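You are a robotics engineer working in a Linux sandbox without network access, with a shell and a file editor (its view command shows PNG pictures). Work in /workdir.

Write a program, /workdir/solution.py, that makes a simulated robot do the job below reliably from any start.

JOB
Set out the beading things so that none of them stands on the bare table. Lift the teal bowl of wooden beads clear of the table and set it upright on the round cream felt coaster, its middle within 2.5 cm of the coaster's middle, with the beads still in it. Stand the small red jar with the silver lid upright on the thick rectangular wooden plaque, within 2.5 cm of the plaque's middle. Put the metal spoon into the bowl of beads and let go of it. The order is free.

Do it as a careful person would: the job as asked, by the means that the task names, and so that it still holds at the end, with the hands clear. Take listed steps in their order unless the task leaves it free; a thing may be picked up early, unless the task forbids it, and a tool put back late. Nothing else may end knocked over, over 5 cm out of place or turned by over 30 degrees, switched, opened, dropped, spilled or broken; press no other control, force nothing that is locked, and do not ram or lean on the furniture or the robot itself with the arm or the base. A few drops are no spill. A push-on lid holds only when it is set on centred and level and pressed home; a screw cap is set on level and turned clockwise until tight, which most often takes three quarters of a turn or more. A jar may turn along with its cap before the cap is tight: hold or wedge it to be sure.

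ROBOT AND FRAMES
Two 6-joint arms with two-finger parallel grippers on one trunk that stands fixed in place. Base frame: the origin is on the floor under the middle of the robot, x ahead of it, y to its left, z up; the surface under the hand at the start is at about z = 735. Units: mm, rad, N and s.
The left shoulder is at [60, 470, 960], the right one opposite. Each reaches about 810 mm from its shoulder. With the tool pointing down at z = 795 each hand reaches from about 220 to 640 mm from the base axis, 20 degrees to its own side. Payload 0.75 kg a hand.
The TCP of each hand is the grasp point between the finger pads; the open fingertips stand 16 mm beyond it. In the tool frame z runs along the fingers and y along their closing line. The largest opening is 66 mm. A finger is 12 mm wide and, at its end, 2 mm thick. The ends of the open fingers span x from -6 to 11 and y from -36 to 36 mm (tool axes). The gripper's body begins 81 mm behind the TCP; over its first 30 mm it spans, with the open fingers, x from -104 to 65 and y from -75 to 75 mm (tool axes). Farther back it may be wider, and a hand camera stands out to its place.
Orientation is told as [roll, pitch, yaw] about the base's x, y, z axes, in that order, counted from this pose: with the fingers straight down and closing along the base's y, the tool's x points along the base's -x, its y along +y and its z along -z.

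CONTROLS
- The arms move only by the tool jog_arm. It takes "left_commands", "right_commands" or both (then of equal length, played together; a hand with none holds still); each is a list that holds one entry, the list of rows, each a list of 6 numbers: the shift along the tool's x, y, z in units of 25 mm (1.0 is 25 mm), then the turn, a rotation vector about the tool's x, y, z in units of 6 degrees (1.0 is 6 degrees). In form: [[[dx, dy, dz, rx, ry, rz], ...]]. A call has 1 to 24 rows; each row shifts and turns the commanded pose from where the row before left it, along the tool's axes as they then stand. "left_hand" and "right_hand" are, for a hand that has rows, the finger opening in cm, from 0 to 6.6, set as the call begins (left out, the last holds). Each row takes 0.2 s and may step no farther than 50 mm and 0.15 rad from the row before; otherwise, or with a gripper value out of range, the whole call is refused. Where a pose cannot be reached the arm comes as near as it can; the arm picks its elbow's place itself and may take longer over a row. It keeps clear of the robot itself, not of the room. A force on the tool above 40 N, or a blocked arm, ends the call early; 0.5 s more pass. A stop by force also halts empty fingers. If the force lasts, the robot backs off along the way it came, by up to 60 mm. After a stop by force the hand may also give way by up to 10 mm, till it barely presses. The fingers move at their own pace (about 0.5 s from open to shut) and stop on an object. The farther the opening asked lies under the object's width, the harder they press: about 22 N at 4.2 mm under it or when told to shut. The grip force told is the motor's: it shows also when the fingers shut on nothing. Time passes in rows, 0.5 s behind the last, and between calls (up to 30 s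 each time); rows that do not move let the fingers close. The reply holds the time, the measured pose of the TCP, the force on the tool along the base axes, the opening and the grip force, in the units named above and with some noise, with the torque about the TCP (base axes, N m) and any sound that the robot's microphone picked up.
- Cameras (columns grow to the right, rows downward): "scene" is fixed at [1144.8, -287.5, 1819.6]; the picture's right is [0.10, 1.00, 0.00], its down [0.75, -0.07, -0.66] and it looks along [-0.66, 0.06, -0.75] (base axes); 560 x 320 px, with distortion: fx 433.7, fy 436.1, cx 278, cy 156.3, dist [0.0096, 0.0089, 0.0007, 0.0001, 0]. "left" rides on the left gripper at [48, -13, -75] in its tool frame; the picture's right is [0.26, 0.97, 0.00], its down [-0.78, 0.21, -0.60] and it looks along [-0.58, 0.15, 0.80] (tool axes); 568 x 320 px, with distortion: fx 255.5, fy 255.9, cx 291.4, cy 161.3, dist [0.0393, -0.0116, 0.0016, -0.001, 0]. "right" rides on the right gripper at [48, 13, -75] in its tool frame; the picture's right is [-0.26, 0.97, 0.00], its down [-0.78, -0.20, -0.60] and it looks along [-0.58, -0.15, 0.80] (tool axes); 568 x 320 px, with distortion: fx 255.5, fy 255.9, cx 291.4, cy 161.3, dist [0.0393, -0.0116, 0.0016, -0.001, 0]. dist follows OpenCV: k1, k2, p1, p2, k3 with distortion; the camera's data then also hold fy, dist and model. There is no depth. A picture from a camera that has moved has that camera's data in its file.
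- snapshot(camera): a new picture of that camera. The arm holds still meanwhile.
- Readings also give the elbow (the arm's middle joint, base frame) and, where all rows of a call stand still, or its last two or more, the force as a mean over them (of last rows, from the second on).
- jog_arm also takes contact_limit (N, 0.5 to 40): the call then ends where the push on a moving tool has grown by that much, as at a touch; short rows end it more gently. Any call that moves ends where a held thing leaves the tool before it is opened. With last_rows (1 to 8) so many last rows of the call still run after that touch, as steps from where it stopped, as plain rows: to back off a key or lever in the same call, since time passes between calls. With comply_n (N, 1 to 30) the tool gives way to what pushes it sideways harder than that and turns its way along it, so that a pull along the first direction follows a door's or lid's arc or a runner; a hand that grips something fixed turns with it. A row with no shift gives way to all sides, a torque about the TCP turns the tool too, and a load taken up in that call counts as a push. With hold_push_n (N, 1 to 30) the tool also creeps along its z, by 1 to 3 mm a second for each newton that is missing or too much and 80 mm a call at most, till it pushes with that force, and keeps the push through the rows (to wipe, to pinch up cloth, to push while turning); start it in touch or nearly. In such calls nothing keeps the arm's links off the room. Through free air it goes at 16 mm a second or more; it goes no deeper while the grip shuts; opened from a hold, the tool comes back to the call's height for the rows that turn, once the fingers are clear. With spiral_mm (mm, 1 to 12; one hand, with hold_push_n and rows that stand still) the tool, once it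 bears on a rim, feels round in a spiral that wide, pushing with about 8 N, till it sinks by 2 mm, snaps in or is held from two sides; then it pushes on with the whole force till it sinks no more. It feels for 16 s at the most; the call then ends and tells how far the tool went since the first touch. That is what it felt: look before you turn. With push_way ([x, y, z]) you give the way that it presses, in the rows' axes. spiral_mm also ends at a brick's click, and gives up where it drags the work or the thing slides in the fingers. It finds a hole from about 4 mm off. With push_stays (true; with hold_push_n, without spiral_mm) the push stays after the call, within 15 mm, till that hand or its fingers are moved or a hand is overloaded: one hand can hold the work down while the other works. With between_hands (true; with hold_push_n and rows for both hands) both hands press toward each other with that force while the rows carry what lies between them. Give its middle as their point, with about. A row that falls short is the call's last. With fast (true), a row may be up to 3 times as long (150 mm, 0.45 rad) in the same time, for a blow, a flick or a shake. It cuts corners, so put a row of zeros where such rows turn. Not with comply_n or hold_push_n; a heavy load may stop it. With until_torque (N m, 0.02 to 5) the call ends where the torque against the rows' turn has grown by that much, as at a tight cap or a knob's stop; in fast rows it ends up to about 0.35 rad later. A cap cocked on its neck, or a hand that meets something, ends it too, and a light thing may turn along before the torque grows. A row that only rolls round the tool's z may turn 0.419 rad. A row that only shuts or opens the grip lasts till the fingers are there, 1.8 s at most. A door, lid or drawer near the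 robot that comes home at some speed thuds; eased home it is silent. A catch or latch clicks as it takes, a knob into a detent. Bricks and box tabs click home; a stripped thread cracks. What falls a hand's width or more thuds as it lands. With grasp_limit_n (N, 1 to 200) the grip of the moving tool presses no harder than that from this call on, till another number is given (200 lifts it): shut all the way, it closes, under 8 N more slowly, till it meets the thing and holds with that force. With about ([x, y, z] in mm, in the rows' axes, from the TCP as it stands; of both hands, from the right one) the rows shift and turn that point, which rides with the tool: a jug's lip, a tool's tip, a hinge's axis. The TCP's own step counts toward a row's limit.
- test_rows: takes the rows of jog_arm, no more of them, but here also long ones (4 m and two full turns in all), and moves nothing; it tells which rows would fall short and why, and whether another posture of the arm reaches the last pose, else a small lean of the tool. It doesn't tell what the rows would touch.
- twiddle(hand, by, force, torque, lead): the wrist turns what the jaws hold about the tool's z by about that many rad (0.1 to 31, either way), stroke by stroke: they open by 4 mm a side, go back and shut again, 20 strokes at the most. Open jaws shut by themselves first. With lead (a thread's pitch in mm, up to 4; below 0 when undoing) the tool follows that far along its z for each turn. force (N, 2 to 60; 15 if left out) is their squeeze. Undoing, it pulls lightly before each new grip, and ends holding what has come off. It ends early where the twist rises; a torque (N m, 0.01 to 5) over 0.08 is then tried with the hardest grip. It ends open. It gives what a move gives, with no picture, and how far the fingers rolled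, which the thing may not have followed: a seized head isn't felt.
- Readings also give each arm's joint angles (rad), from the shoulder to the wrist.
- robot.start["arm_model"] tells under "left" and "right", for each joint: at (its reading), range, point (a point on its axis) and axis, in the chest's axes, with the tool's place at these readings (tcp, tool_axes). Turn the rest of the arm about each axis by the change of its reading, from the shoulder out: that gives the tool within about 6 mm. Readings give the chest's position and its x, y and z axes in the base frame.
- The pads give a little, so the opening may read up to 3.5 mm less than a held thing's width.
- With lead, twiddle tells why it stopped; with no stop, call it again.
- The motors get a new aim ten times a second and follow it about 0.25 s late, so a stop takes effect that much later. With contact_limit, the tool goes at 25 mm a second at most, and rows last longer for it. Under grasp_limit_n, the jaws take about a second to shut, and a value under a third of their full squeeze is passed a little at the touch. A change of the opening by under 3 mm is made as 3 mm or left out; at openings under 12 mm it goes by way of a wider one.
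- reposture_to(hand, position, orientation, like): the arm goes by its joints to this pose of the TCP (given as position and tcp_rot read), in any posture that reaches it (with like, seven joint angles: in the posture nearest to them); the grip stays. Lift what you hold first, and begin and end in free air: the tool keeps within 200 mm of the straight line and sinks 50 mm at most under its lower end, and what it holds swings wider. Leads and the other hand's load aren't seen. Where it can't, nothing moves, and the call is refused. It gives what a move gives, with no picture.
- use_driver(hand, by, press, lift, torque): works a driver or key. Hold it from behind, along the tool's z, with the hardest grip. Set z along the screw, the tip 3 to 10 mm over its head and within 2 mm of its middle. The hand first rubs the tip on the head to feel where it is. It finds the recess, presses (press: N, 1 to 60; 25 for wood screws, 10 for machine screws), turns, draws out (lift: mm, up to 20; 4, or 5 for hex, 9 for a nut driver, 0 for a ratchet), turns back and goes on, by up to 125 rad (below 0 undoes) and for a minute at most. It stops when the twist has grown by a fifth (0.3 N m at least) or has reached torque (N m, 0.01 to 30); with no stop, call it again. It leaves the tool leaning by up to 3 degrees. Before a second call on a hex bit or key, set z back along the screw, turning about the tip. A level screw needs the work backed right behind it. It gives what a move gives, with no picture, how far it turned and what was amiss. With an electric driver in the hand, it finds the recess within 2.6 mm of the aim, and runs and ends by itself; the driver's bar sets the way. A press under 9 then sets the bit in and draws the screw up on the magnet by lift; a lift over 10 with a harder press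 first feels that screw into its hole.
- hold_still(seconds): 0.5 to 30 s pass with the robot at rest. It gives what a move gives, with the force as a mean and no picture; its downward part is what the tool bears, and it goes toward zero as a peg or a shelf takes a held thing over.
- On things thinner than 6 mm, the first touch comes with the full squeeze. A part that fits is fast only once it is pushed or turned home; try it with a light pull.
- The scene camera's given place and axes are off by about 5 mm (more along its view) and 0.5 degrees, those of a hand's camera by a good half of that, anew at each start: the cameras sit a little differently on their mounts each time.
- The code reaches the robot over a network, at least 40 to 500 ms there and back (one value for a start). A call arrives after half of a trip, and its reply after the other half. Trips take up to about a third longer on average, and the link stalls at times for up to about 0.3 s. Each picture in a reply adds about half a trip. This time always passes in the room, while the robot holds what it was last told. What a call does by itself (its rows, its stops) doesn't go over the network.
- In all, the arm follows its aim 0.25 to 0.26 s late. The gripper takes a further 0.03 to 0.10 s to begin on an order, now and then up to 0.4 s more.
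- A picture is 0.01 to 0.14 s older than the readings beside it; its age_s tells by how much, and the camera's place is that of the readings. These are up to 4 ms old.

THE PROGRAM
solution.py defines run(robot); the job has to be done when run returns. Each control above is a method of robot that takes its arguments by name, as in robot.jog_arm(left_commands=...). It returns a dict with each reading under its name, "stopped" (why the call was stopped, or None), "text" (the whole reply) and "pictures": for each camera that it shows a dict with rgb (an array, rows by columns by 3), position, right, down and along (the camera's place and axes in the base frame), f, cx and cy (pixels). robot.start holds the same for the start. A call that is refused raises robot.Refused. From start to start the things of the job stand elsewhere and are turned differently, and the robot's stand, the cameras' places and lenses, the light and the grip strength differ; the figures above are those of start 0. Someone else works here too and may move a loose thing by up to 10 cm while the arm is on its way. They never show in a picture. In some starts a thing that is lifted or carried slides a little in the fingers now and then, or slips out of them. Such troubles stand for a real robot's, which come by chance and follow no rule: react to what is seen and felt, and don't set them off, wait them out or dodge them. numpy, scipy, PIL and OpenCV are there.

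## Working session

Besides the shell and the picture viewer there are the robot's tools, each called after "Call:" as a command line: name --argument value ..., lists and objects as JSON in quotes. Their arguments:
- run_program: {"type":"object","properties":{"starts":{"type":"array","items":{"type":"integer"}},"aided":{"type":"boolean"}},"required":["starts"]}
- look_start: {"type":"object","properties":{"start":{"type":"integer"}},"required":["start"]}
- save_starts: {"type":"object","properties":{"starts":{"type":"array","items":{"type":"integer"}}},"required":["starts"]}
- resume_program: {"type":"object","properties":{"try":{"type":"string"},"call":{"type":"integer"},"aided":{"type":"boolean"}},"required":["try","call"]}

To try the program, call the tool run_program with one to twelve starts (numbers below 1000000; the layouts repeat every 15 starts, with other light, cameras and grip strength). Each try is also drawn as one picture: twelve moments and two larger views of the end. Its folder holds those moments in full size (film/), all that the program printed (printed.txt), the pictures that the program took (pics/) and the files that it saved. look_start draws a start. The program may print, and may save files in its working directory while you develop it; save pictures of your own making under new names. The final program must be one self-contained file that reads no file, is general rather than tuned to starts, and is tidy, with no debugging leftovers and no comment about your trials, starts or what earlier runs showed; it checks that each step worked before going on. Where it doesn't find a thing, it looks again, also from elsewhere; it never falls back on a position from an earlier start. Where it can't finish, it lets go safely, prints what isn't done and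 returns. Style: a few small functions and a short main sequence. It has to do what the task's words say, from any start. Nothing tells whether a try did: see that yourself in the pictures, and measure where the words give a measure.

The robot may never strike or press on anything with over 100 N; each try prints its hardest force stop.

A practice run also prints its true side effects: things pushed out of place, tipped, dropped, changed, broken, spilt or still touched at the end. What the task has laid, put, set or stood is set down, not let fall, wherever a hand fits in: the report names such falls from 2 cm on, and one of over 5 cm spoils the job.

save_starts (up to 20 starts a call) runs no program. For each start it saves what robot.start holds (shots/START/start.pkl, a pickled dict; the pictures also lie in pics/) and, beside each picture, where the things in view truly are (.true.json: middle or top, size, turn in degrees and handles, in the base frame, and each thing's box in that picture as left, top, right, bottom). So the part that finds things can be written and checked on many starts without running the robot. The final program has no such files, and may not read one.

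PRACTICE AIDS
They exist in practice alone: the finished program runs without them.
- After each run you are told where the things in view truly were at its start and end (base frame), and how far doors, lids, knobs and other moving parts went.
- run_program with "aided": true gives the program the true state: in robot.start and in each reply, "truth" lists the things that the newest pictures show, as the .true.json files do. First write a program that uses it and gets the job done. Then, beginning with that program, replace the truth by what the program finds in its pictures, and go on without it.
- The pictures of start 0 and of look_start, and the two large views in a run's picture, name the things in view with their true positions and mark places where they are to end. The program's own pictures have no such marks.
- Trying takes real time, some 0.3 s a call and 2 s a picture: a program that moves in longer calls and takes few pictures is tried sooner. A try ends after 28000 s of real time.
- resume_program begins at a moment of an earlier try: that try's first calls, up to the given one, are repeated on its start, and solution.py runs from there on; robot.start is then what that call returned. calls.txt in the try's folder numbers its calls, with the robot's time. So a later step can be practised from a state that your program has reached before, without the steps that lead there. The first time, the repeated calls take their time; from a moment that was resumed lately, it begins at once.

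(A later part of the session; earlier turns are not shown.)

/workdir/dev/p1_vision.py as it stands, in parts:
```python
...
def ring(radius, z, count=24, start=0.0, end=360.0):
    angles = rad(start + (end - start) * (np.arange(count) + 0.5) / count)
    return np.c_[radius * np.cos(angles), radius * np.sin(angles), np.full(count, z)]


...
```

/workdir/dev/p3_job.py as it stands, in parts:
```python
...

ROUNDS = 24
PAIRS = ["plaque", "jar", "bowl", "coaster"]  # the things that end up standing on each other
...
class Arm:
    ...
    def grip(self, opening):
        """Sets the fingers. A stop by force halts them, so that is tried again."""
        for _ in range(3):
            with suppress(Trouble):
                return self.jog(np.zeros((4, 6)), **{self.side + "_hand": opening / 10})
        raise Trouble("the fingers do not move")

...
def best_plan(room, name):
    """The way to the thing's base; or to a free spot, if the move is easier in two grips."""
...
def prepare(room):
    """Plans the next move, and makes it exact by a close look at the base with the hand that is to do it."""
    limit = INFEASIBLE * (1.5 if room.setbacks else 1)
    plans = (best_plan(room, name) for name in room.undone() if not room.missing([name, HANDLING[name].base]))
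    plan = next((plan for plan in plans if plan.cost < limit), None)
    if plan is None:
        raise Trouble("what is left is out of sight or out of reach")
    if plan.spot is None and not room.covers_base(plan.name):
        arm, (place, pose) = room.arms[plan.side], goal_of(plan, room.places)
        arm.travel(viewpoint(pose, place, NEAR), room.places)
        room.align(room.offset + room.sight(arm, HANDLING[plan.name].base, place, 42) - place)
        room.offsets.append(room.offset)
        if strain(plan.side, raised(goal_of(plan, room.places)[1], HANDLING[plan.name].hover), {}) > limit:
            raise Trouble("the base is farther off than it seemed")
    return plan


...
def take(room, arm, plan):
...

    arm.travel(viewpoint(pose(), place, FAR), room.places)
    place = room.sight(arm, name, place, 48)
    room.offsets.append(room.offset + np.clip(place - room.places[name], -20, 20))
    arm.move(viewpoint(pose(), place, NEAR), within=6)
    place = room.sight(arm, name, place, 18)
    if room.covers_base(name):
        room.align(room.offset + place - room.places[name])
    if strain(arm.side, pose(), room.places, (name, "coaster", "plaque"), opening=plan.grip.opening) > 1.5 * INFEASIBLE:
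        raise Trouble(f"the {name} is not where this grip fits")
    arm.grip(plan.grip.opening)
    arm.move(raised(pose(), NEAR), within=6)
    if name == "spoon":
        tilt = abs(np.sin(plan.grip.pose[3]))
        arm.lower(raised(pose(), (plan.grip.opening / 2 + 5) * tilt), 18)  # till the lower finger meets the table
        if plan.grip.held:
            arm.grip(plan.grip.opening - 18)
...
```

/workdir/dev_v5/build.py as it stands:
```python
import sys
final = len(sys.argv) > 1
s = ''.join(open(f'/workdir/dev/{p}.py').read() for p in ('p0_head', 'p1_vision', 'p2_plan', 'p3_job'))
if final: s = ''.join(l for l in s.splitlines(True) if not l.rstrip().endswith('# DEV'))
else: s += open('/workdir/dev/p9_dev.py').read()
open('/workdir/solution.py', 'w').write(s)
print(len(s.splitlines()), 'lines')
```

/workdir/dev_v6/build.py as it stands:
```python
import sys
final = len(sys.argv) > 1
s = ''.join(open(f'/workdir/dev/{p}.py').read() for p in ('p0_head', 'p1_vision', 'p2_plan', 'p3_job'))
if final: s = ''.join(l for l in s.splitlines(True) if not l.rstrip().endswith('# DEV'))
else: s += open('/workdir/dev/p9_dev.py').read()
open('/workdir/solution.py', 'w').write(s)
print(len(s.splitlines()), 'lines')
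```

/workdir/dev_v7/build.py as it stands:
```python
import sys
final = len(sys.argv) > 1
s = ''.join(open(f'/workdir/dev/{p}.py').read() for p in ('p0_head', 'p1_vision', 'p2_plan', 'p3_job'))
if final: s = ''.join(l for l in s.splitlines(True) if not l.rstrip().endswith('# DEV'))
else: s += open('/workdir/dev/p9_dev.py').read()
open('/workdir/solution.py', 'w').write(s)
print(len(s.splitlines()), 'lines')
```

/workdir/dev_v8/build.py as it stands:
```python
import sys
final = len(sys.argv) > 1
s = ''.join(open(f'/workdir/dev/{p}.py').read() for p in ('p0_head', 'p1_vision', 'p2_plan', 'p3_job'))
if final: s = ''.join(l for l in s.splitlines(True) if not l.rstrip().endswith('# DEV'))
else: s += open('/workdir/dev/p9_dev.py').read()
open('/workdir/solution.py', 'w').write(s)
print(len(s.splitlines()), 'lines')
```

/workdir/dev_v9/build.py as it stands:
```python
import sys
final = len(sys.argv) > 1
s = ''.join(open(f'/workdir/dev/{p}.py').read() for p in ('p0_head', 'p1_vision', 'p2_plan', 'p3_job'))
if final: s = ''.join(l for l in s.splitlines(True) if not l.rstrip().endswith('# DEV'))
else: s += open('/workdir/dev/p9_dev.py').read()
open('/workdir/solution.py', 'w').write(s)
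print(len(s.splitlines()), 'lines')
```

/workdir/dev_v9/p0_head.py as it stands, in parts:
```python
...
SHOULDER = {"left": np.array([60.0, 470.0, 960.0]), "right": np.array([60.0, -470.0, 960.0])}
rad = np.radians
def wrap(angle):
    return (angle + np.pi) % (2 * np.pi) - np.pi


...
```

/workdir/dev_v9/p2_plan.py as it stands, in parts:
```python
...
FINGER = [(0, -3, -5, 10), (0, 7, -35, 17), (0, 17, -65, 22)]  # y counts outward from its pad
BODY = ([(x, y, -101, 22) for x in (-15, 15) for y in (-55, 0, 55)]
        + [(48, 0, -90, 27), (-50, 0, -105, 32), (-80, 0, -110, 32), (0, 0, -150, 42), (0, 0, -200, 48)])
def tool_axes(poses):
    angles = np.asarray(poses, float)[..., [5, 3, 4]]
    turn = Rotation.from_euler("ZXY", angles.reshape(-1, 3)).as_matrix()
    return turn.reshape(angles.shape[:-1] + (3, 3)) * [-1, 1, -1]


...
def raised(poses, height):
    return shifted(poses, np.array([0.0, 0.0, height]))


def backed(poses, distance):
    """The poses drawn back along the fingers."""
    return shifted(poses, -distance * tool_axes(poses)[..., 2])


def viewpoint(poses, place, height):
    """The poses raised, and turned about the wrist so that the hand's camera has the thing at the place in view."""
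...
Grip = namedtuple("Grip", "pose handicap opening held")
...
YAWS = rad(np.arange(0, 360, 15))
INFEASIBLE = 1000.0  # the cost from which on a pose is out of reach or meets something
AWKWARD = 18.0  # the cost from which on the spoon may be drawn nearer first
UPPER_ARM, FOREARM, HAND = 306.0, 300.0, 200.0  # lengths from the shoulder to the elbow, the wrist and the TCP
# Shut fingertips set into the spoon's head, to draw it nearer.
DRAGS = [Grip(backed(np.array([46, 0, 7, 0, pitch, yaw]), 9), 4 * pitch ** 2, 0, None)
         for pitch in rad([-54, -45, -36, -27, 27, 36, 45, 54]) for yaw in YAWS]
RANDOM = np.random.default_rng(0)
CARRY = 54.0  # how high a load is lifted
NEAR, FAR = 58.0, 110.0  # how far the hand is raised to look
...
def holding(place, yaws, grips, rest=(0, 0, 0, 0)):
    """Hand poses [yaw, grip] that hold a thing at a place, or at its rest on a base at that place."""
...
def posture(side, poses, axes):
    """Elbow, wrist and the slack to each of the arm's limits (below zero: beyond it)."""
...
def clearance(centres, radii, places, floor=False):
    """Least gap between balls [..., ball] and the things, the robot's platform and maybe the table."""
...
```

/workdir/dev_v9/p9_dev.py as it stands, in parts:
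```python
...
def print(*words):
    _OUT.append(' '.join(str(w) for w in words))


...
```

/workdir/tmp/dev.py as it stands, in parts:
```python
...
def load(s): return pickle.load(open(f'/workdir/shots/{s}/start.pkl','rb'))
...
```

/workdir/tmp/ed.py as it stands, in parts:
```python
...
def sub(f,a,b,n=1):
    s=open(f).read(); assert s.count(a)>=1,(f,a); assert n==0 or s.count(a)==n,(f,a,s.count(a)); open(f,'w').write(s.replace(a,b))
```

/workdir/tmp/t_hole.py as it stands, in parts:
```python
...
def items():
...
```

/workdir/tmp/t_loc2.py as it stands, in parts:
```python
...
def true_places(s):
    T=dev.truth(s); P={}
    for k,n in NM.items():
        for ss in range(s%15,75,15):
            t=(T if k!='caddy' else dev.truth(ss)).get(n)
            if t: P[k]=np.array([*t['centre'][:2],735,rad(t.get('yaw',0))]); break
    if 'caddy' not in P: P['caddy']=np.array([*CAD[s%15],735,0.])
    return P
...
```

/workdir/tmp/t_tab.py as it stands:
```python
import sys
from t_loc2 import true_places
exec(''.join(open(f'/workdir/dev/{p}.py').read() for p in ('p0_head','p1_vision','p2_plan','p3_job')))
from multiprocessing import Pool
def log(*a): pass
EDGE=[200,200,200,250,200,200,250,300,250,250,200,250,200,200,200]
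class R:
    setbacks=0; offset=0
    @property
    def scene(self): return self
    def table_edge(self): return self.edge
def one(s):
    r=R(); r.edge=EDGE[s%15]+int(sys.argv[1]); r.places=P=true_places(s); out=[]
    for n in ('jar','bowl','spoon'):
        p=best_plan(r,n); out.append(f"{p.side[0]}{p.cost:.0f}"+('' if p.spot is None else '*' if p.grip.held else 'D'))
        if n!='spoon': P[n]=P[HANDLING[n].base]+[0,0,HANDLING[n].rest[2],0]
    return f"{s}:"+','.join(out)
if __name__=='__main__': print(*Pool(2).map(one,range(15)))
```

```bash
cd /workdir; grep -v "^search \(plaque\|jar\|bowl\|coaster\)" runs/040_start161/log.txt | sed 's/  */ /g' | cut -c1-170 | uniq -c | head -70
```

```text
      1 #1 snap scene {'bowl': (316, -135, 775, 0), 'coaster': (315, -129, 741, 0), 'jar': (565, -220, 784, 0), 'plaque': (572, -224, 743, 0), 'spoon': (664, 63, 742, 13)}
      1 search caddy [655.52 338.3 735. 0.16] 0.6 err [1.5 2.3] z 0.0 tyaw None
      1 #2 snap scene {'bowl': (316, -135, 775, 0), 'coaster': (315, -129, 741, 0), 'jar': (565, -220, 784, 0), 'plaque': (572, -224, 743, 0), 'spoon': (664, 63, 742, 13)}
      1 search spoon [636.09 -20.09 735. 4.44] 0.61 err [-27.9 -83.1] z 3.0 tyaw 71.0
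      1  #3 l t282.1 n16 [357.5, 322.8, 1094.9] [ -7 -10 -20] F [-9.1, 5.2, -8.7] w 65.9 0.1 
      1  #4 l t285.9 n16 [328.0, 172.0, 1070.4] [ 1 5 -20] F [-10.1, 13.1, -9.1] w 65.9 0.1 
      1 #5 snap scene {'bowl': (316, -135, 775, 0), 'coaster': (315, -129, 741, 0), 'jar': (565, -220, 784, 0), 'plaque': (572, -224, 743, 0), 'spoon': (664, 63, 742, 13)}
      1 search spoon [635.83 -20.05 735. 4.43] 0.61 err [-28.2 -83. ] z 3.0 tyaw 71.0
      1 #6 snap left 
      1 search spoon [659.66 52.92 734.77 1.38] 1.29 err [ -4.3 -10.1] z 2.8 tyaw 71.0
      1 trace spoon [658.96 58.46 734.77 1.28] 1.04 err [-5. -4.5] z 2.8 tyaw 71.0
      1  #7 l t291.9 n16 [362.7, 317.1, 1084.1] [ -5 -8 -20] F [12.8, -7.2, 6.6] w 65.9 0.2 
      1  #8 l t295.7 n16 [330.5, 443.4, 1068.4] [ -1 -24 -19] F [10.5, -1.3, 6.4] w 65.9 0.0 
      1 plan spoon left 2365.0 [44.12 7.03 12.29] [ 0. -54. 285. 0. 0.] [658.96 58.46 734.77 1.28] off [0. 0. 0. 0.] 
      1 Trying again: what is left is out of sight or out of reach
      1 #9 snap scene {'bowl': (316, -135, 775, 0), 'coaster': (315, -129, 741, 0), 'jar': (565, -220, 784, 0), 'plaque': (572, -224, 743, 0), 'spoon': (664, 63, 742, 13)}
      1 search spoon [801.24 -53.59 734.77 -0.02] 0.64 err [ 137.2 -116.6] z 2.8 tyaw 71.0
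      1 plan spoon left 2365.2 [44.12 7.03 12.29] [ 0. -54. 285. 0. 0.] [658.96 58.46 734.77 1.28] off [0. 0. 0. 0.] 
      1 Trying again: what is left is out of sight or out of reach
      1 #10 snap scene {'bowl': (316, -135, 775, 0), 'coaster': (315, -129, 741, 0), 'jar': (565, -220, 784, 0), 'plaque': (572, -224, 743, 0), 'spoon': (664, 63, 742, 13)}
      1 search spoon [803.11 -53.26 734.77 0. ] 0.63 err [ 139.1 -116.3] z 2.8 tyaw 71.0
      1 plan spoon left 2366.8 [44.12 7.03 12.29] [ 0. -54. 285. 0. 0.] [658.96 58.46 734.77 1.28] off [0. 0. 0. 0.] 
      1 Trying again: what is left is out of sight or out of reach
      1 #11 snap scene {'bowl': (316, -135, 775, 0), 'coaster': (315, -129, 741, 0), 'jar': (565, -220, 784, 0), 'plaque': (572, -224, 743, 0), 'spoon': (664, 63, 742, 13)}
      1 search spoon [801.28 -53.59 734.77 -0.02] 0.64 err [ 137.3 -116.6] z 2.8 tyaw 71.0
      1 plan spoon left 2365.4 [44.12 7.03 12.29] [ 0. -54. 285. 0. 0.] [658.96 58.46 734.77 1.28] off [0. 0. 0. 0.] 
      1 Trying again: what is left is out of sight or out of reach
      1 #12 snap scene {'bowl': (316, -135, 775, 0), 'coaster': (315, -129, 741, 0), 'jar': (565, -220, 784, 0), 'plaque': (572, -224, 743, 0), 'spoon': (664, 63, 742, 13)}
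      1 search spoon [803.11 -53.25 734.77 0. ] 0.64 err [ 139.1 -116.3] z 2.8 tyaw 71.0
      1 plan spoon left 2367.9 [44.12 7.03 12.29] [ 0. -54. 285. 0. 0.] [658.96 58.46 734.77 1.28] off [0. 0. 0. 0.] 
      1 Trying again: what is left is out of sight or out of reach
      1 #13 snap scene {'bowl': (316, -135, 775, 0), 'coaster': (315, -129, 741, 0), 'jar': (565, -220, 784, 0), 'plaque': (572, -224, 743, 0), 'spoon': (664, 63, 742, 13)}
      1 search spoon [801.22 -53.63 734.77 -0.02] 0.63 err [ 137.2 -116.6] z 2.8 tyaw 71.0
      1 plan spoon left 2369.0 [44.12 7.03 12.29] [ 0. -54. 285. 0. 0.] [658.96 58.46 734.77 1.28] off [0. 0. 0. 0.] 
      1 Trying again: what is left is out of sight or out of reach
      1 #14 snap scene {'bowl': (316, -135, 775, 0), 'coaster': (315, -129, 741, 0), 'jar': (565, -220, 784, 0), 'plaque': (572, -224, 743, 0), 'spoon': (664, 63, 742, 13)}
      1 search spoon [797.62 -53.54 734.77 -0.01] 0.64 err [ 133.6 -116.5] z 2.8 tyaw 71.0
      1 plan spoon left 2366.7 [44.12 7.03 12.29] [ 0. -54. 285. 0. 0.] [658.96 58.46 734.77 1.28] off [0. 0. 0. 0.] 
      1 Trying again: what is left is out of sight or out of reach
      1 #15 snap scene {'bowl': (316, -135, 775, 0), 'coaster': (315, -129, 741, 0), 'jar': (565, -220, 784, 0), 'plaque': (572, -224, 743, 0), 'spoon': (664, 63, 742, 13)}
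      1 search spoon [801.28 -53.61 734.77 -0.02] 0.64 err [ 137.3 -116.6] z 2.8 tyaw 71.0
      1 plan spoon left 2365.2 [44.12 7.03 12.29] [ 0. -54. 285. 0. 0.] [658.96 58.46 734.77 1.28] off [0. 0. 0. 0.] 
      1 Trying again: what is left is out of sight or out of reach
      1 #16 snap scene {'bowl': (316, -135, 775, 0), 'coaster': (315, -129, 741, 0), 'jar': (565, -220, 784, 0), 'plaque': (572, -224, 743, 0), 'spoon': (664, 63, 742, 13)}
      1 search spoon [802.68 -53.05 734.77 0.01] 0.64 err [ 138.7 -116.1] z 2.8 tyaw 71.0
      1 plan spoon left 2369.0 [44.12 7.03 12.29] [ 0. -54. 285. 0. 0.] [658.96 58.46 734.77 1.28] off [0. 0. 0. 0.] 
      1 Trying again: what is left is out of sight or out of reach
      1 #17 snap scene {'bowl': (316, -135, 775, 0), 'coaster': (315, -129, 741, 0), 'jar': (565, -220, 784, 0), 'plaque': (572, -224, 743, 0), 'spoon': (664, 63, 742, 13)}
      1 search spoon [801.27 -53.64 734.77 -0.02] 0.64 err [ 137.3 -116.6] z 2.8 tyaw 71.0
      1 plan spoon left 2373.1 [44.12 7.03 12.29] [ 0. -54. 285. 0. 0.] [658.96 58.46 734.77 1.28] off [0. 0. 0. 0.] 
      1 Trying again: what is left is out of sight or out of reach
      1 #18 snap scene {'bowl': (316, -135, 775, 0), 'coaster': (315, -129, 741, 0), 'jar': (565, -220, 784, 0), 'plaque': (572, -224, 743, 0), 'spoon': (664, 63, 742, 13)}
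      1 search spoon [801.29 -53.57 734.77 -0.02] 0.63 err [ 137.3 -116.6] z 2.8 tyaw 71.0
      1 plan spoon left 2373.1 [44.12 7.03 12.29] [ 0. -54. 285. 0. 0.] [658.96 58.46 734.77 1.28] off [0. 0. 0. 0.] 
      1 Trying again: what is left is out of sight or out of reach
      1 #19 snap scene {'bowl': (316, -135, 775, 0), 'coaster': (315, -129, 741, 0), 'jar': (565, -220, 784, 0), 'plaque': (572, -224, 743, 0), 'spoon': (664, 63, 742, 13)}
      1 search spoon [801.25 -53.6 734.77 -0.02] 0.64 err [ 137.2 -116.6] z 2.8 tyaw 71.0
      1 plan spoon left 2369.7 [44.12 7.03 12.29] [ 0. -54. 285. 0. 0.] [658.96 58.46 734.77 1.28] off [0. 0. 0. 0.] 
      1 Trying again: what is left is out of sight or out of reach
      1 #20 snap scene {'bowl': (316, -135, 775, 0), 'coaster': (315, -129, 741, 0), 'jar': (565, -220, 784, 0), 'plaque': (572, -224, 743, 0), 'spoon': (664, 63, 742, 13)}
      1 search spoon [801.25 -53.6 734.77 -0.02] 0.64 err [ 137.3 -116.6] z 2.8 tyaw 71.0
      1 plan spoon left 2367.6 [44.12 7.03 12.29] [ 0. -54. 285. 0. 0.] [658.96 58.46 734.77 1.28] off [0. 0. 0. 0.] 
      1 Trying again: what is left is out of sight or out of reach
      1 #21 snap scene {'bowl': (316, -135, 775, 0), 'coaster': (315, -129, 741, 0), 'jar': (565, -220, 784, 0), 'plaque': (572, -224, 743, 0), 'spoon': (664, 63, 742, 13)}
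      1 search spoon [803.14 -53.25 734.77 0. ] 0.63 err [ 139.1 -116.3] z 2.8 tyaw 71.0
      1 plan spoon left 2371.2 [44.12 7.03 12.29] [ 0. -54. 285. 0. 0.] [658.96 58.46 734.77 1.28] off [0. 0. 0. 0.] 
      1 Trying again: what is left is out of sight or out of reach
      1 #22 snap scene {'bowl': (316, -135, 775, 0), 'coaster': (315, -129, 741, 0), 'jar': (565, -220, 784, 0), 'plaque': (572, -224, 743, 0), 'spoon': (664, 63, 742, 13)}
      1 search spoon [803.03 -53.21 734.77 0. ] 0.64 err [ 139. -116.2] z 2.8 tyaw 71.0
      1 plan spoon left 2374.4 [44.12 7.03 12.29] [ 0. -54. 285. 0. 0.] [658.96 58.46 734.77 1.28] off [0. 0. 0. 0.] 
```

```bash
cd /workdir/tmp; cat > t_far.py <<'EOF'
import sys
sys.argv=['',0]
from t_tab import *
np.set_printoptions(precision=1,suppress=True,linewidth=200)
def slacks(side, poses, places, touched=(), opening=66):
    axes = tool_axes(poses)
    elbow, wrist, slack = posture(side, poses, axes)
    others = {name: place for name, place in places.items() if name not in touched}
    fingers = [(x, way * (y + opening / 2), z, radius) for x, y, z, radius in FINGER for way in (-1, 1)]
    for balls, things, floor in ((fingers, others, False), (BODY, places, True)):
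        balls = np.array(balls, float)
        centres = poses[..., None, :3] + np.einsum("...ij,bj->...bi", axes, balls[:, :3])
        slack.append((clearance(centres, balls[:, 3], things, floor) - 4) / 14)
    slack.append((clearance(np.linspace(elbow, wrist, 5, axis=-2), 45, places) - 4) / 20)
    return np.array(slack[1:])
if __name__=='__main__':
    P=true_places(11); P['jar']=P['plaque']+[0,0,16,0]; P['bowl']=P['coaster']+[0,0,12,0]; P['spoon']=np.array([664,63,735,rad(71)])
    print('reach,near,bend-,bend+,spin,fingers,body,forearm')
    G=[backed(np.array([46,0,7,0,rad(p),rad(y)]),9) for p in range(-66,67,3) for y in range(0,360,3)]
    for side in SHOULDER:
        poses=holding(P['spoon'],P['spoon'][3],G)[0]; T=('spoon','coaster','plaque')
        S=[slacks(side,poses,P,T,0),slacks(side,raised(poses,NEAR),P,T,0),slacks(side,viewpoint(poses,P['spoon'],NEAR),P,T),slacks(side,viewpoint(poses,P['spoon'],FAR),P,T)]
        for nm,SS in (('grasp only',S[:1]),('grasp+raised',S[:2]),('all',S)):
            m=np.min(SS,axis=(0,1)); i=m.argmax(); print(side,nm,m[i].round(2),np.degrees(poses[i,3:]))
            if side=='left':
                for s in S: print('    ',s[:,i])
EOF
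python t_far.py; grep -h MOVED ../runs/*/log.txt | grep spoon | sort | uniq -c | cut -c1-110
```

```text
reach,near,bend-,bend+,spin,fingers,body,forearm
left grasp only -1.07 [  0. -54.  -7.]
     [-0.9 16.7 -0.4 18.9  3.1  1.5 -1.1  2.2]
     [ 0.8 16.7  0.2 18.3  3.2  1.5 -1.1  2.3]
     [ 3.6 15.4  1.5 16.7  3.7  1.3  0.6  3.2]
     [ 3.7 15.4  3.7 14.   3.8  1.4  1.7  4.2]
left grasp+raised -1.07 [  0. -54.  -7.]
     [-0.9 16.7 -0.4 18.9  3.1  1.5 -1.1  2.2]
     [ 0.8 16.7  0.2 18.3  3.2  1.5 -1.1  2.3]
     [ 3.6 15.4  1.5 16.7  3.7  1.3  0.6  3.2]
     [ 3.7 15.4  3.7 14.   3.8  1.4  1.7  4.2]
left all -1.07 [  0. -54.  -7.]
     [-0.9 16.7 -0.4 18.9  3.1  1.5 -1.1  2.2]
     [ 0.8 16.7  0.2 18.3  3.2  1.5 -1.1  2.3]
     [ 3.6 15.4  1.5 16.7  3.7  1.3  0.6  3.2]
     [ 3.7 15.4  3.7 14.   3.8  1.4  1.7  4.2]
right grasp only -8.7 [  0. -60.  44.]
right grasp+raised -8.7 [  0. -60.  44.]
right all -8.7 [  0. -60.  44.]
      1 MOVED spoon [294.0, -286.0, 710.0] [-144.0, -317.0, 8.0] 31.0 172.0
      1 MOVED spoon [499.0, 93.0, 742.0] [596.0, 80.0, 742.0] 104.0 114.0
      1 MOVED spoon [560.0, 134.0, 742.0] [473.0, 179.0, 742.0] -131.0 -121.0
```

```bash
cd /workdir/tmp; cat > t_mc.py <<'EOF'
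import sys,pickle
sys.argv=['',0]
from t_tab import *
def cases():
    rng=np.random.default_rng(1); C=[]
    for s in range(15):
        P=true_places(s); k=0
        while k<12:
            a,d=rng.uniform(0,2*np.pi),rng.uniform(50,100); q=P['spoon']+[d*np.cos(a),d*np.sin(a),0,rad(rng.uniform(-12,12))]
            pts=q[:2]+np.outer([-70,-35,0,35,70],[np.cos(q[3]),np.sin(q[3])])
            if any(np.hypot(*(pts-P[n][:2]).T).min()<r for n,r in (('caddy',135),('bowl',75),('jar',40),('plaque',75),('coaster',65))): continue
            k+=1; C.append((s,{**P,'spoon':q,'jar':P['plaque']+[0,0,16,0],'bowl':P['coaster']+[0,0,12,0]}))
    P=true_places(11); C.append((161,{**P,'spoon':np.array([664,63,735,rad(71)]),'jar':P['plaque']+[0,0,16,0],'bowl':P['coaster']+[0,0,12,0]}))
    return C
def one(c):
    s,P=c; r=R(); r.edge=EDGE[s%15]; r.places=P; p=best_plan(r,'spoon'); return s,np.round(P['spoon'][:2]).astype(int).tolist(),round(np.degrees(wrap(P['spoon'][3]))),round(p.cost),'G' if p.grip.held else 'D'
if __name__=='__main__':
    Q=Pool(2).map(one,cases()); pickle.dump(Q,open('mc.pkl','wb'))
    print(len(Q),'drags',sum(q[4]=='D' and q[3]<1000 for q in Q),'1000-1500',sum(1000<=q[3]<1500 for q in Q),'>1500',sum(q[3]>=1500 for q in Q))
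    print([q for q in Q if q[3]>=1000])
EOF
time python t_mc.py
```

```text
181 drags 17 1000-1500 6 >1500 4
[(1, [632, 4], 2, 1351, 'G'), (4, [647, 179], -130, 1353, 'D'), (7, [673, -21], -154, 1142, 'D'), (7, [677, -26], -152, 1213, 'D'), (7, [724, -118], -139, 1735, 'D'), (11, [650, 35], 75, 1963, 'D'), (11, [636, 89], 85, 1079, 'G'), (11, [671, 53], 82, 2112, 'D'), (14, [643, -78], 132, 1202, 'D'), (161, [664, 63], 71, 2286, 'D')]
real	1m4.917s
user	1m53.313s
sys	0m2.579s
```

```bash
cd /workdir/tmp; cat > t_far2.py <<'EOF'
from t_far import *
from t_mc import cases
import pickle
Q=pickle.load(open('mc.pkl','rb')); C=[c for c,q in zip(cases(),Q) if q[3]>=1000]
def best(P,G):
    out=[]
    for side in SHOULDER:
        poses=holding(P['spoon'],P['spoon'][3],G)[0]; T=('spoon','coaster','plaque')
        S=[slacks(side,poses,P,T,0),slacks(side,raised(poses,NEAR),P,T,0),slacks(side,viewpoint(poses,P['spoon'],NEAR),P,T),slacks(side,viewpoint(poses,P['spoon'],FAR),P,T)]
        m=np.min(S,axis=(0,1)); i=m.argmax(); out.append((round(float(m[i]),1),side[0],int(np.min(S,axis=0)[:,i].argmin())))
    return max(out)
PI=[-54,-45,-36,-27,27,36,45,54]
def mk(xs,shorts,step,pitches=PI,rolls=(0,)):
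    return [backed(np.array([x+s*np.sign(p)*np.cos(rad(y)),s*np.sign(p)*np.sin(rad(y)),7,rad(r),rad(p),rad(y)]),9) for x in xs for s in shorts for p in pitches for r in rolls for y in np.arange(0,360,step)]
for nm,G in (('now',mk([46],[0],15)),('fine',mk([46],[0],5)),('points',mk([34,46,58],[0],5)),('short',mk([34,46,58],[0,6],5)),('roll',mk([46],[0],5,PI,(-30,-15,0,15,30))),('roll+pts',mk([34,46,58],[0,6],5,PI,(-30,-15,0,15,30))),('stem',mk([-60,-40,-20,0,46],[0],5))):
    print(nm,*[best(P,G) for s,P in C])
EOF
python t_far2.py | tr -d "' "
```

```text
now(-3.7,l,6)(-0.3,l,6)(-0.1,r,0)(-0.2,r,0)(-0.7,r,6)(-0.9,l,0)(-0.3,l,6)(-1.1,l,0)(-0.2,r,0)(-1.3,l,0)
fine(-3.7,l,6)(-0.3,l,6)(-0.1,r,0)(-0.1,r,0)(-0.4,r,6)(-0.6,l,0)(-0.3,l,6)(-1.1,l,0)(0.2,r,6)(-1.3,l,0)
points(-3.1,l,0)(-0.1,l,5)(0.4,r,0)(0.4,r,2)(-0.2,r,6)(-0.6,l,0)(-0.1,l,6)(-0.9,l,2)(0.4,r,5)(-1.0,l,6)
short(-2.7,l,0)(-0.0,l,5)(0.4,r,0)(0.4,r,2)(-0.1,r,6)(-0.3,l,6)(0.2,l,6)(-0.7,l,0)(0.6,r,0)(-0.6,l,0)
roll(-3.7,l,0)(-0.3,l,6)(0.1,r,2)(0.1,r,2)(-0.0,r,0)(-0.4,l,0)(-0.1,l,0)(-0.8,l,0)(0.3,r,0)(-1.0,l,6)
roll+pts(-2.7,l,0)(-0.0,l,5)(0.4,r,2)(0.4,r,2)(0.4,r,6)(-0.1,l,6)(0.3,l,0)(-0.6,l,2)(0.6,r,0)(-0.6,l,0)
stem(0.4,r,0)(-0.3,l,6)(-0.1,r,0)(-0.1,r,0)(-0.4,r,6)(-0.6,l,0)(0.5,l,0)(-1.1,l,0)(0.2,r,6)(-0.9,l,0)
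```

```bash
cd /workdir/tmp; python - <<'EOF'
from ed import *
sub(P, '''DRAGS = [Grip(backed(np.array([46, 0, 7, 0, pitch, yaw]), 9), 4 * pitch ** 2, 0, None)
         for pitch in rad([-54, -45, -36, -27, 27, 36, 45, 54]) for yaw in YAWS]
''', '''DRAGS = [Grip(backed(np.r_[off + [46, 0, 7], 0, pitch, yaw], 9), 4 * pitch ** 2 + 6 * off.any(), 0, None)
         for off in np.vstack([np.zeros(3), ring(1, 0, 10) * [14, 7, 0]])
         for pitch in rad([-54, -45, -36, -27, 27, 36, 45, 54]) for yaw in rad(np.arange(0, 360, 7.5))]
''')
sub(P, '''INFEASIBLE = 1000.0  # the cost from which on a pose is out of reach or meets something
''', '''INFEASIBLE = 1000.0  # the cost from which on a pose is out of reach or meets something
TIGHT = 1750.0  # up to this cost, a pose only uses up the margins that are kept from that
''')
sub(J, "limit = INFEASIBLE * (1.5 if room.setbacks else 1)", "limit = TIGHT if room.setbacks else INFEASIBLE")
sub(J, "opening=plan.grip.opening) > 1.5 * INFEASIBLE:", "opening=plan.grip.opening) > TIGHT:")
EOF
time python t_mc.py; python t_tab.py 0; cd ..; python dev/build.py
```

```text
181 drags 22 1000-1500 4 >1500 2
[(1, [632, 4], 2, 1351, 'G'), (4, [647, 179], -130, 1094, 'D'), (7, [724, -118], -139, 1089, 'D'), (11, [650, 35], 75, 1376, 'D'), (11, [671, 53], 82, 1685, 'D'), (161, [664, 63], 71, 1743, 'D')]
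0:r1,r1,r2 1:r1,r0,r3 2:r1,r0,r6 3:r7,r0,l5* 4:r1,r0,l12* 5:r2,r0,r14* 6:r4,l1,l7 7:r1,l1,r13* 8:r1,r0,l8 9:r2,l2,l6* 10:r2,r0,l5* 11:r1,l1,l14 12:r2,r0,r3 13:r4,l1,l3 14:r2,r1,l5D
1060 lines
real	1m19.527s
user	2m16.632s
sys	0m3.723s
```

Call:
resume_program --try "039_start161" --call 228 --aided true

```text
start 161: the program ran to its end; ended at 399 s after 51 calls; force stops 0; side effects: none; picture: runs/041_start161/film.png
truly, at the start (base frame, mm): wood bead bowl middle [387.0, 144.0, 763.0], turned 129.0 degrees; wool coaster middle [315.0, -127.0, 741.0], turned -170.0 degrees; bead jar middle [423.0, -335.0, 768.0], turned 83.0 degrees; wooden plaque middle [572.0, -224.0, 743.0], turned -157.0 degrees; bead spoon middle [584.0, 91.0, 742.0], turned 77.0 degrees; black caddy cup middle [587.0, 297.0, 827.0], turned -90.0 degrees; felt pen middle [585.0, 382.0, 860.0], turned -90.0 degrees; black caddy cup middle [693.0, 268.0, 827.0], turned -90.0 degrees; turning tool caddy basket middle [654.0, 336.0, 804.0], turned to -0.0 degrees (shut 0.0, open 360.0); felt pen middle [594.0, 434.0, 860.0], turned -90.0 degrees; black caddy cup middle [615.0, 403.0, 827.0], turned -90.0 degrees; felt pen middle [691.0, 353.0, 860.0], turned -90.0 degrees; felt pen middle [743.0, 344.0, 860.0], turned -90.0 degrees; black caddy cup middle [722.0, 374.0, 827.0], turned -90.0 degrees
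truly, at the end (base frame, mm): wood bead bowl middle [316.0, -135.0, 775.0], turned 10.0 degrees; wool coaster middle [315.0, -129.0, 741.0], turned -170.0 degrees; bead jar middle [565.0, -220.0, 784.0], turned 20.0 degrees; wooden plaque middle [572.0, -224.0, 743.0], turned -157.0 degrees; bead spoon middle [664.0, 63.0, 742.0], turned 71.0 degrees; black caddy cup middle [587.0, 297.0, 827.0], turned -90.0 degrees; turning tool caddy basket middle [654.0, 336.0, 804.0], turned to -0.0 degrees (shut 0.0, open 360.0)
truly, parts that move: turning tool caddy basket turns from 0 (shut) to 360 (open) degrees: -0 at the start, -0 to -0 on the way, -0 at the end
```

```bash
cd /workdir; grep -v "^search \(plaque\|jar\|bowl\|coaster\)\|snap scene" runs/041_start161/log.txt | sed 's/  */ /g' | cut -c1-130 | sed -n 7,48p; tail -3 runs/041_start161/log.txt | cut -c1-100
```

```text
search spoon [654.32 52.28 734.17 1.38] 1.3 err [ -9.7 -10.7] z 2.2 tyaw 71.0
trace spoon [658.92 58.13 734.17 1.28] 1.04 err [-5.1 -4.9] z 2.2 tyaw 71.0
 #7 l t293.6 n16 [364.0, 316.8, 1084.2] [ -5 -8 -20] F [13.1, -7.3, 6.7] w 65.9 0.2 
 #8 l t297.3 n16 [331.9, 443.4, 1067.6] [ -1 -24 -20] F [10.5, -1.4, 6.3] w 65.9 0.0 
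plan spoon left 1671.9 [32.69 8.53 13.36] [ 0. -45. 270. 0. 0.] [658.92 58.13 734.17 1.28] off [0. 0. 0. 0.] 
Trying again: what is left is out of sight or out of reach
search spoon [803.1 -53.7 734.17 0. ] 0.64 err [ 139.1 -116.7] z 2.2 tyaw 71.0
plan spoon left 1672.7 [32.69 8.53 13.36] [ 0. 45. 90. 0. 0.] [658.92 58.13 734.17 1.28] off [0. 0. 0. 0.] 
 #10 l t305.7 n18 [440.8, 229.2, 996.7] [ 29 -7 -111] F [-10.3, 8.1, -0.9] w 65.9 0.0 
 #11 l t309.9 n18 [626.8, 84.8, 859.6] [ 10 38 169] F [-20.3, 15.5, 0.7] w 65.9 0.0 
#12 snap left 
sight spoon [668.32 54.27 734.17 1.34] 1.37 err [ 4.3 -8.7] z 2.2 tyaw 71.0
 #13 l t312.1 n6 [664.7, 67.4, 804.7] [ 13 44 175] F [-22.2, 17.4, 5.7] w 65.9 0.0 
#14 snap left 
sight spoon [664.99 51.4 734.17 1.35] 1.14 err [ 1. -11.6] z 2.2 tyaw 71.0
Trying again: the spoon is not where this grip fits
 #15 l t313.2 n1 [664.5, 67.5, 804.4] [ 12 44 175] F [-15.4, 12.6, 0.8] w 65.9 0.1 
 #16 l t313.9 n1 [663.5, 68.0, 803.9] [ 12 43 175] F [-1.0, 0.9, -1.8] w 65.9 0.0 
 #17 l t314.7 n1 [663.3, 68.0, 803.8] [ 12 43 175] F [20.8, -15.8, -5.9] w 65.9 0.0 
 #18 l t315.5 n1 [661.7, 69.4, 802.2] [ 11 43 175] F [23.9, -17.7, -7.9] w 65.9 0.0 
 #19 l t316.2 n1 [662.6, 68.0, 808.9] [ 12 43 175] F [28.0, -21.9, -8.8] w 65.9 0.0 
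 #20 l t317.1 n1 [662.6, 67.7, 816.1] [ 12 43 175] F [25.1, -18.1, -7.2] w 65.9 0.0 
 #21 l t317.9 n1 [663.9, 68.0, 822.7] [ 12 44 175] F [28.8, -21.9, -7.5] w 65.9 0.1 
 #22 l t318.6 n1 [662.8, 68.0, 823.9] [ 12 43 175] F [4.6, -3.9, -8.2] w 65.9 0.1 
 #23 l t319.4 n1 [662.6, 66.1, 831.0] [ 13 43 175] F [0.2, -0.2, -9.2] w 65.9 0.2 
 #24 l t320.2 n1 [663.4, 66.6, 838.3] [ 12 43 175] F [-0.4, -0.5, -8.7] w 65.9 0.0 
 #25 l t320.9 n1 [664.8, 66.2, 847.4] [ 13 44 175] F [23.5, -18.6, -6.7] w 65.9 0.1 
 #26 l t325.2 n18 [456.9, 220.2, 1005.5] [ 34 -7 -110] F [12.6, -9.9, -0.2] w 65.9 0.0 
 #27 l t329.4 n18 [324.9, 449.9, 1075.6] [ -1 -28 -20] F [10.1, -0.7, 4.7] w 65.9 0.0 
search spoon [812.45 -57.58 734.17 0. ] 0.64 err [ 148.5 -120.6] z 2.2 tyaw 71.0
plan spoon left 1786.4 [45.05 14.22 12.29] [ 0. -54. 277.5 0. 0. ] [668.32 54.27 734.17 1.28] off [ 9.4 -3.85 0. 0. ] 
Trying again: what is left is out of sight or out of reach
search spoon [810.69 -57.9 734.17 -0.02] 0.64 err [ 146.7 -120.9] z 2.2 tyaw 71.0
plan spoon left 1788.5 [45.05 14.22 12.29] [ 0. -54. 277.5 0. 0. ] [668.32 54.27 734.17 1.28] off [ 9.4 -3.85 0. 0. ] 
Trying again: what is left is out of sight or out of reach
search spoon [810.65 -57.92 734.17 -0.02] 0.64 err [ 146.7 -120.9] z 2.2 tyaw 71.0
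plan spoon left 1789.8 [45.05 14.22 12.29] [ 0. -54. 277.5 0. 0. ] [668.32 54.27 734.17 1.28] off [ 9.4 -3.85 0. 0. ] 
Trying again: what is left is out of sight or out of reach
search spoon [810.66 -57.93 734.17 -0.02] 0.64 err [ 146.7 -120.9] z 2.2 tyaw 71.0
plan spoon left 1788.6 [45.05 14.22 12.29] [ 0. -54. 277.5 0. 0. ] [668.32 54.27 734.17 1.28] off [ 9.4 -3.85 0. 0. ] 
Trying again: what is left is out of sight or out of reach
search spoon [812.28 -57.45 734.17 0. ] 0.63 err [ 148.3 -120.5] z 2.2 tyaw 71.0
search coaster [246.68  -3.91 735.     0.14] 0.08  err [-68.3 125.1] z 0.0 tyaw -170.0
search spoon [812.44 -57.5  734.17   0.01] 0.64  err [ 148.4 -120.5] z 2.2 tyaw 71.0
Not done: spoon
```

```bash
cd /workdir; sed -i 's/^TIGHT = 1750.0/TIGHT = 2400.0/' dev/p2_plan.py; sed -i 's/^ROUNDS = 24/ROUNDS = 8/' dev/p3_job.py; python dev/build.py; sed -i 's/^ROUNDS = 8/ROUNDS = 24/' dev/p3_job.py
```

```text
1060 lines
```

Call:
resume_program --try "039_start161" --call 228 --aided true

```text
start 161: the program ran to its end; ended at 797 s after 411 calls; force stops 0; side effects: none; picture: runs/042_start161/film.png
truly, at the start (base frame, mm): wood bead bowl middle [387.0, 144.0, 763.0], turned 129.0 degrees; wool coaster middle [315.0, -127.0, 741.0], turned -170.0 degrees; bead jar middle [423.0, -335.0, 768.0], turned 83.0 degrees; wooden plaque middle [572.0, -224.0, 743.0], turned -157.0 degrees; bead spoon middle [584.0, 91.0, 742.0], turned 77.0 degrees; black caddy cup middle [587.0, 297.0, 827.0], turned -90.0 degrees; felt pen middle [585.0, 382.0, 860.0], turned -90.0 degrees; black caddy cup middle [693.0, 268.0, 827.0], turned -90.0 degrees; turning tool caddy basket middle [654.0, 336.0, 804.0], turned to -0.0 degrees (shut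 0.0, open 360.0); felt pen middle [594.0, 434.0, 860.0], turned -90.0 degrees; black caddy cup middle [615.0, 403.0, 827.0], turned -90.0 degrees; felt pen middle [691.0, 353.0, 860.0], turned -90.0 degrees; felt pen middle [743.0, 344.0, 860.0], turned -90.0 degrees; black caddy cup middle [722.0, 374.0, 827.0], turned -90.0 degrees
truly, at the end (base frame, mm): wood bead bowl middle [314.0, -132.0, 775.0], turned 9.0 degrees; wool coaster middle [315.0, -129.0, 741.0], turned -170.0 degrees; bead jar middle [565.0, -220.0, 784.0], turned 20.0 degrees; wooden plaque middle [572.0, -224.0, 743.0], turned -157.0 degrees; bead spoon middle [306.0, -150.0, 791.0], turned 52.0 degrees; black caddy cup middle [587.0, 297.0, 827.0], turned -90.0 degrees; turning tool caddy basket middle [654.0, 336.0, 804.0], turned to -0.0 degrees (shut 0.0, open 360.0)
truly, parts that move: turning tool caddy basket turns from 0 (shut) to 360 (open) degrees: -0 at the start, -0 to -0 on the way, -0 at the end
```

```bash
cd /workdir; python tmp/sm.py 042 | cut -c1-260; grep "^plan\|^grasp" runs/042_start161/log.txt | sed 's/  */ /g' | cut -c1-150; grep -A3 "^grasp" runs/042_start161/log.txt | grep "^ *#" | sed 's/  */ /g' | cut -c1-110 | head -9; grep "snap scene" runs/042_start161/log.txt | sed "s/.*'spoon'//" | uniq | tr '\n' ' '
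```

```text
042_start161 calls 410 Fmax 34 jar 8 bowl 3 spoon 20 trace:spoon 1.04 err [-5.1 -4.8] 
  spoon/l1662* <<8 Trying again: what is left is out of sight or out of reach>> 
  spoon/l1662* sp:1.37[6,-8] sp:1.14[2,-11] <<14 Trying again: the spoon is not where this grip fits>> 
  spoon/l1837* sp:1.29[-5,-4] sp:1.01[-13,-1] grasp+3 trace:spoon 1.04 err [-0.2 -6.6] 
  spoon/l1799* sp:1.26[-8,-4] sp:1.06[-18,-1] grasp+2 trace:spoon 1.04 err [-2.9 -5.] 
  spoon/l1716* sp:1.3[-10,-3] sp:0.98[-7,2] grasp+8 trace:spoon 1.03 err [-3.9 -5.5] 
  spoon/l1816* sp:1.27[-7,-6] sp:1.04[-6,-3] grasp+9 trace:spoon 1.15 err [-2.6 5.8] 
  spoon/l5* sp:1.28[-10,-12] sp:1.15[-7,-5] grasp+6 trace:spoon 1.25 err [-1.5 0.3] 
  spoon/l7 bo:0.66[-2,-1] sp:1.25[-4,-13] sp:1.28[-4,-9] grasp+5 put+8 pb:0.73 ha:0.63
plan spoon left 1661.7 [32.69 8.53 13.36] [ 0. -45. 270. 0. 0.] [658.93 58.24 734.38 1.28] off [0. 0. 0. 0.] 
plan spoon left 1662.5 [32.69 8.53 13.36] [ 0. 45. 90. 0. 0.] [658.93 58.24 734.38 1.28] off [0. 0. 0. 0.] 
plan spoon left 1837.4 [45.05 14.22 12.29] [ 0. -54. 277.5 0. 0. ] [670. 55.12 734.38 1.28] off [11.07 -3.11 0. 0. ] 
grasp spoon [649.27 109.13 746.67 0. -0.94 -0.14] [ 1.33 -1.13 3.23 0. -0.01 -0. ] 
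plan spoon left 1799.3 [45.05 14.22 12.29] [ 0. -54. 277.5 0. 0. ] [665.81 55.38 734.16 1.26] off [ 5.4 -1.14 0. 0. ] 
grasp spoon [639.9 107.23 746.45 0. -0.94 -0. ] [ 2.5 -1.13 1.75 -0. -0.01 -0. ] 
plan spoon left 1716.2 [36.82 12.88 12.29] [ 0. -54. 277.5 0. 0. ] [663.07 56.96 734.97 1.26] off [ 2.63 -0.11 0. 0. ] 
grasp spoon [657.39 102.93 747.26 0. -0.94 -0.18] [ 1.31 -1.13 7.64 0. -0.01 -0. ] 
plan spoon left 1815.5 [36.82 12.88 12.29] [ 0. -54. 277.5 0. 0. ] [665.1 54.51 733.85 1.25] off [0.93 0.29 0. 0. ] 
grasp spoon [661.09 96.39 746.14 0. -0.94 -0.15] [ 2.71 -1.29 8.66 0. -0.01 -0.01] 
plan spoon left 4.6 [45.31 5.24 14.28] [ 0. -36. 277.5 0. 0. ] [578.36 73.81 735.24 1.44] off [0.25 0.14 0. 0. ] 
grasp spoon [574.05 108.28 749.52 0. -0.63 0.02] [ 1.95 -1.68 5.88 -0.01 -0.01 -0. ] 
plan spoon left 6.8 [ 4.5 2.12 15.19] [-16. 9. 0. 83.94 60. ] None off [-0.91 -2.81 0. 0. ] 
grasp spoon [485.61 58.5 750.66 -0.28 0.16 1.52] [0.09 0.5 5.04 0. 0. 0. ] 
 #59 l t361.8 n4 [650.6, 108.0, 749.9] [ 1 -55 -9] F [7.7, -6.8, 1.3] w 0.0 25.4 HELD spoon [ -6. -43. 22.] ti
 #60 l t365.6 n16 [577.1, 122.1, 753.9] [ -1 -35 -8] F [18.1, -9.0, 5.2] w 0.0 25.9 HELD spoon [-72. -46. 66.]
 #61 l t366.4 n1 [573.6, 122.9, 753.9] [ 0 -35 -8] F [17.8, -9.9, 3.7] w 0.0 26.0 HELD spoon [-76. -47. 67.] t
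 #117 l t432.3 n4 [642.4, 106.1, 748.2] [ 0 -55 0] F [-6.3, 5.5, 8.0] w 0.0 22.8 HELD spoon [ -9. -44. 23.] ti
 #118 l t435.9 n15 [571.2, 110.6, 752.9] [ -2 -36 1] F [20.2, -9.7, 5.4] w 0.0 23.5 HELD spoon [-70. -49. 65.]
 #119 l t436.6 n1 [567.7, 110.5, 752.7] [ -1 -35 1] F [19.7, -10.3, 3.3] w 0.0 22.6 HELD spoon [-74. -49. 66.]
 #174 l t502.0 n4 [658.8, 101.8, 754.9] [ 0 -54 -10] F [-3.1, 1.7, 4.1] w 0.0 25.6 HELD spoon [ 3. -37. 16.] t
 #175 l t505.8 n16 [582.5, 117.4, 754.5] [ -1 -35 -10] F [19.5, -8.4, 4.1] w 0.0 26.1 HELD spoon [-70. -40. 66
 #176 l t506.6 n1 [579.5, 118.0, 754.8] [ -1 -34 -10] F [17.3, -10.2, 1.6] w 0.0 25.5 HELD spoon [-74. -41. 67
: (664, 63, 742, 13)} : (666, 62, 742, 13)} : (669, 60, 742, 13)} : (581, 68, 742, 13)} : (492, 63, 742, 13)} : (306, -150, 815, 27)} : (306, -150, 791, 24)} 
```

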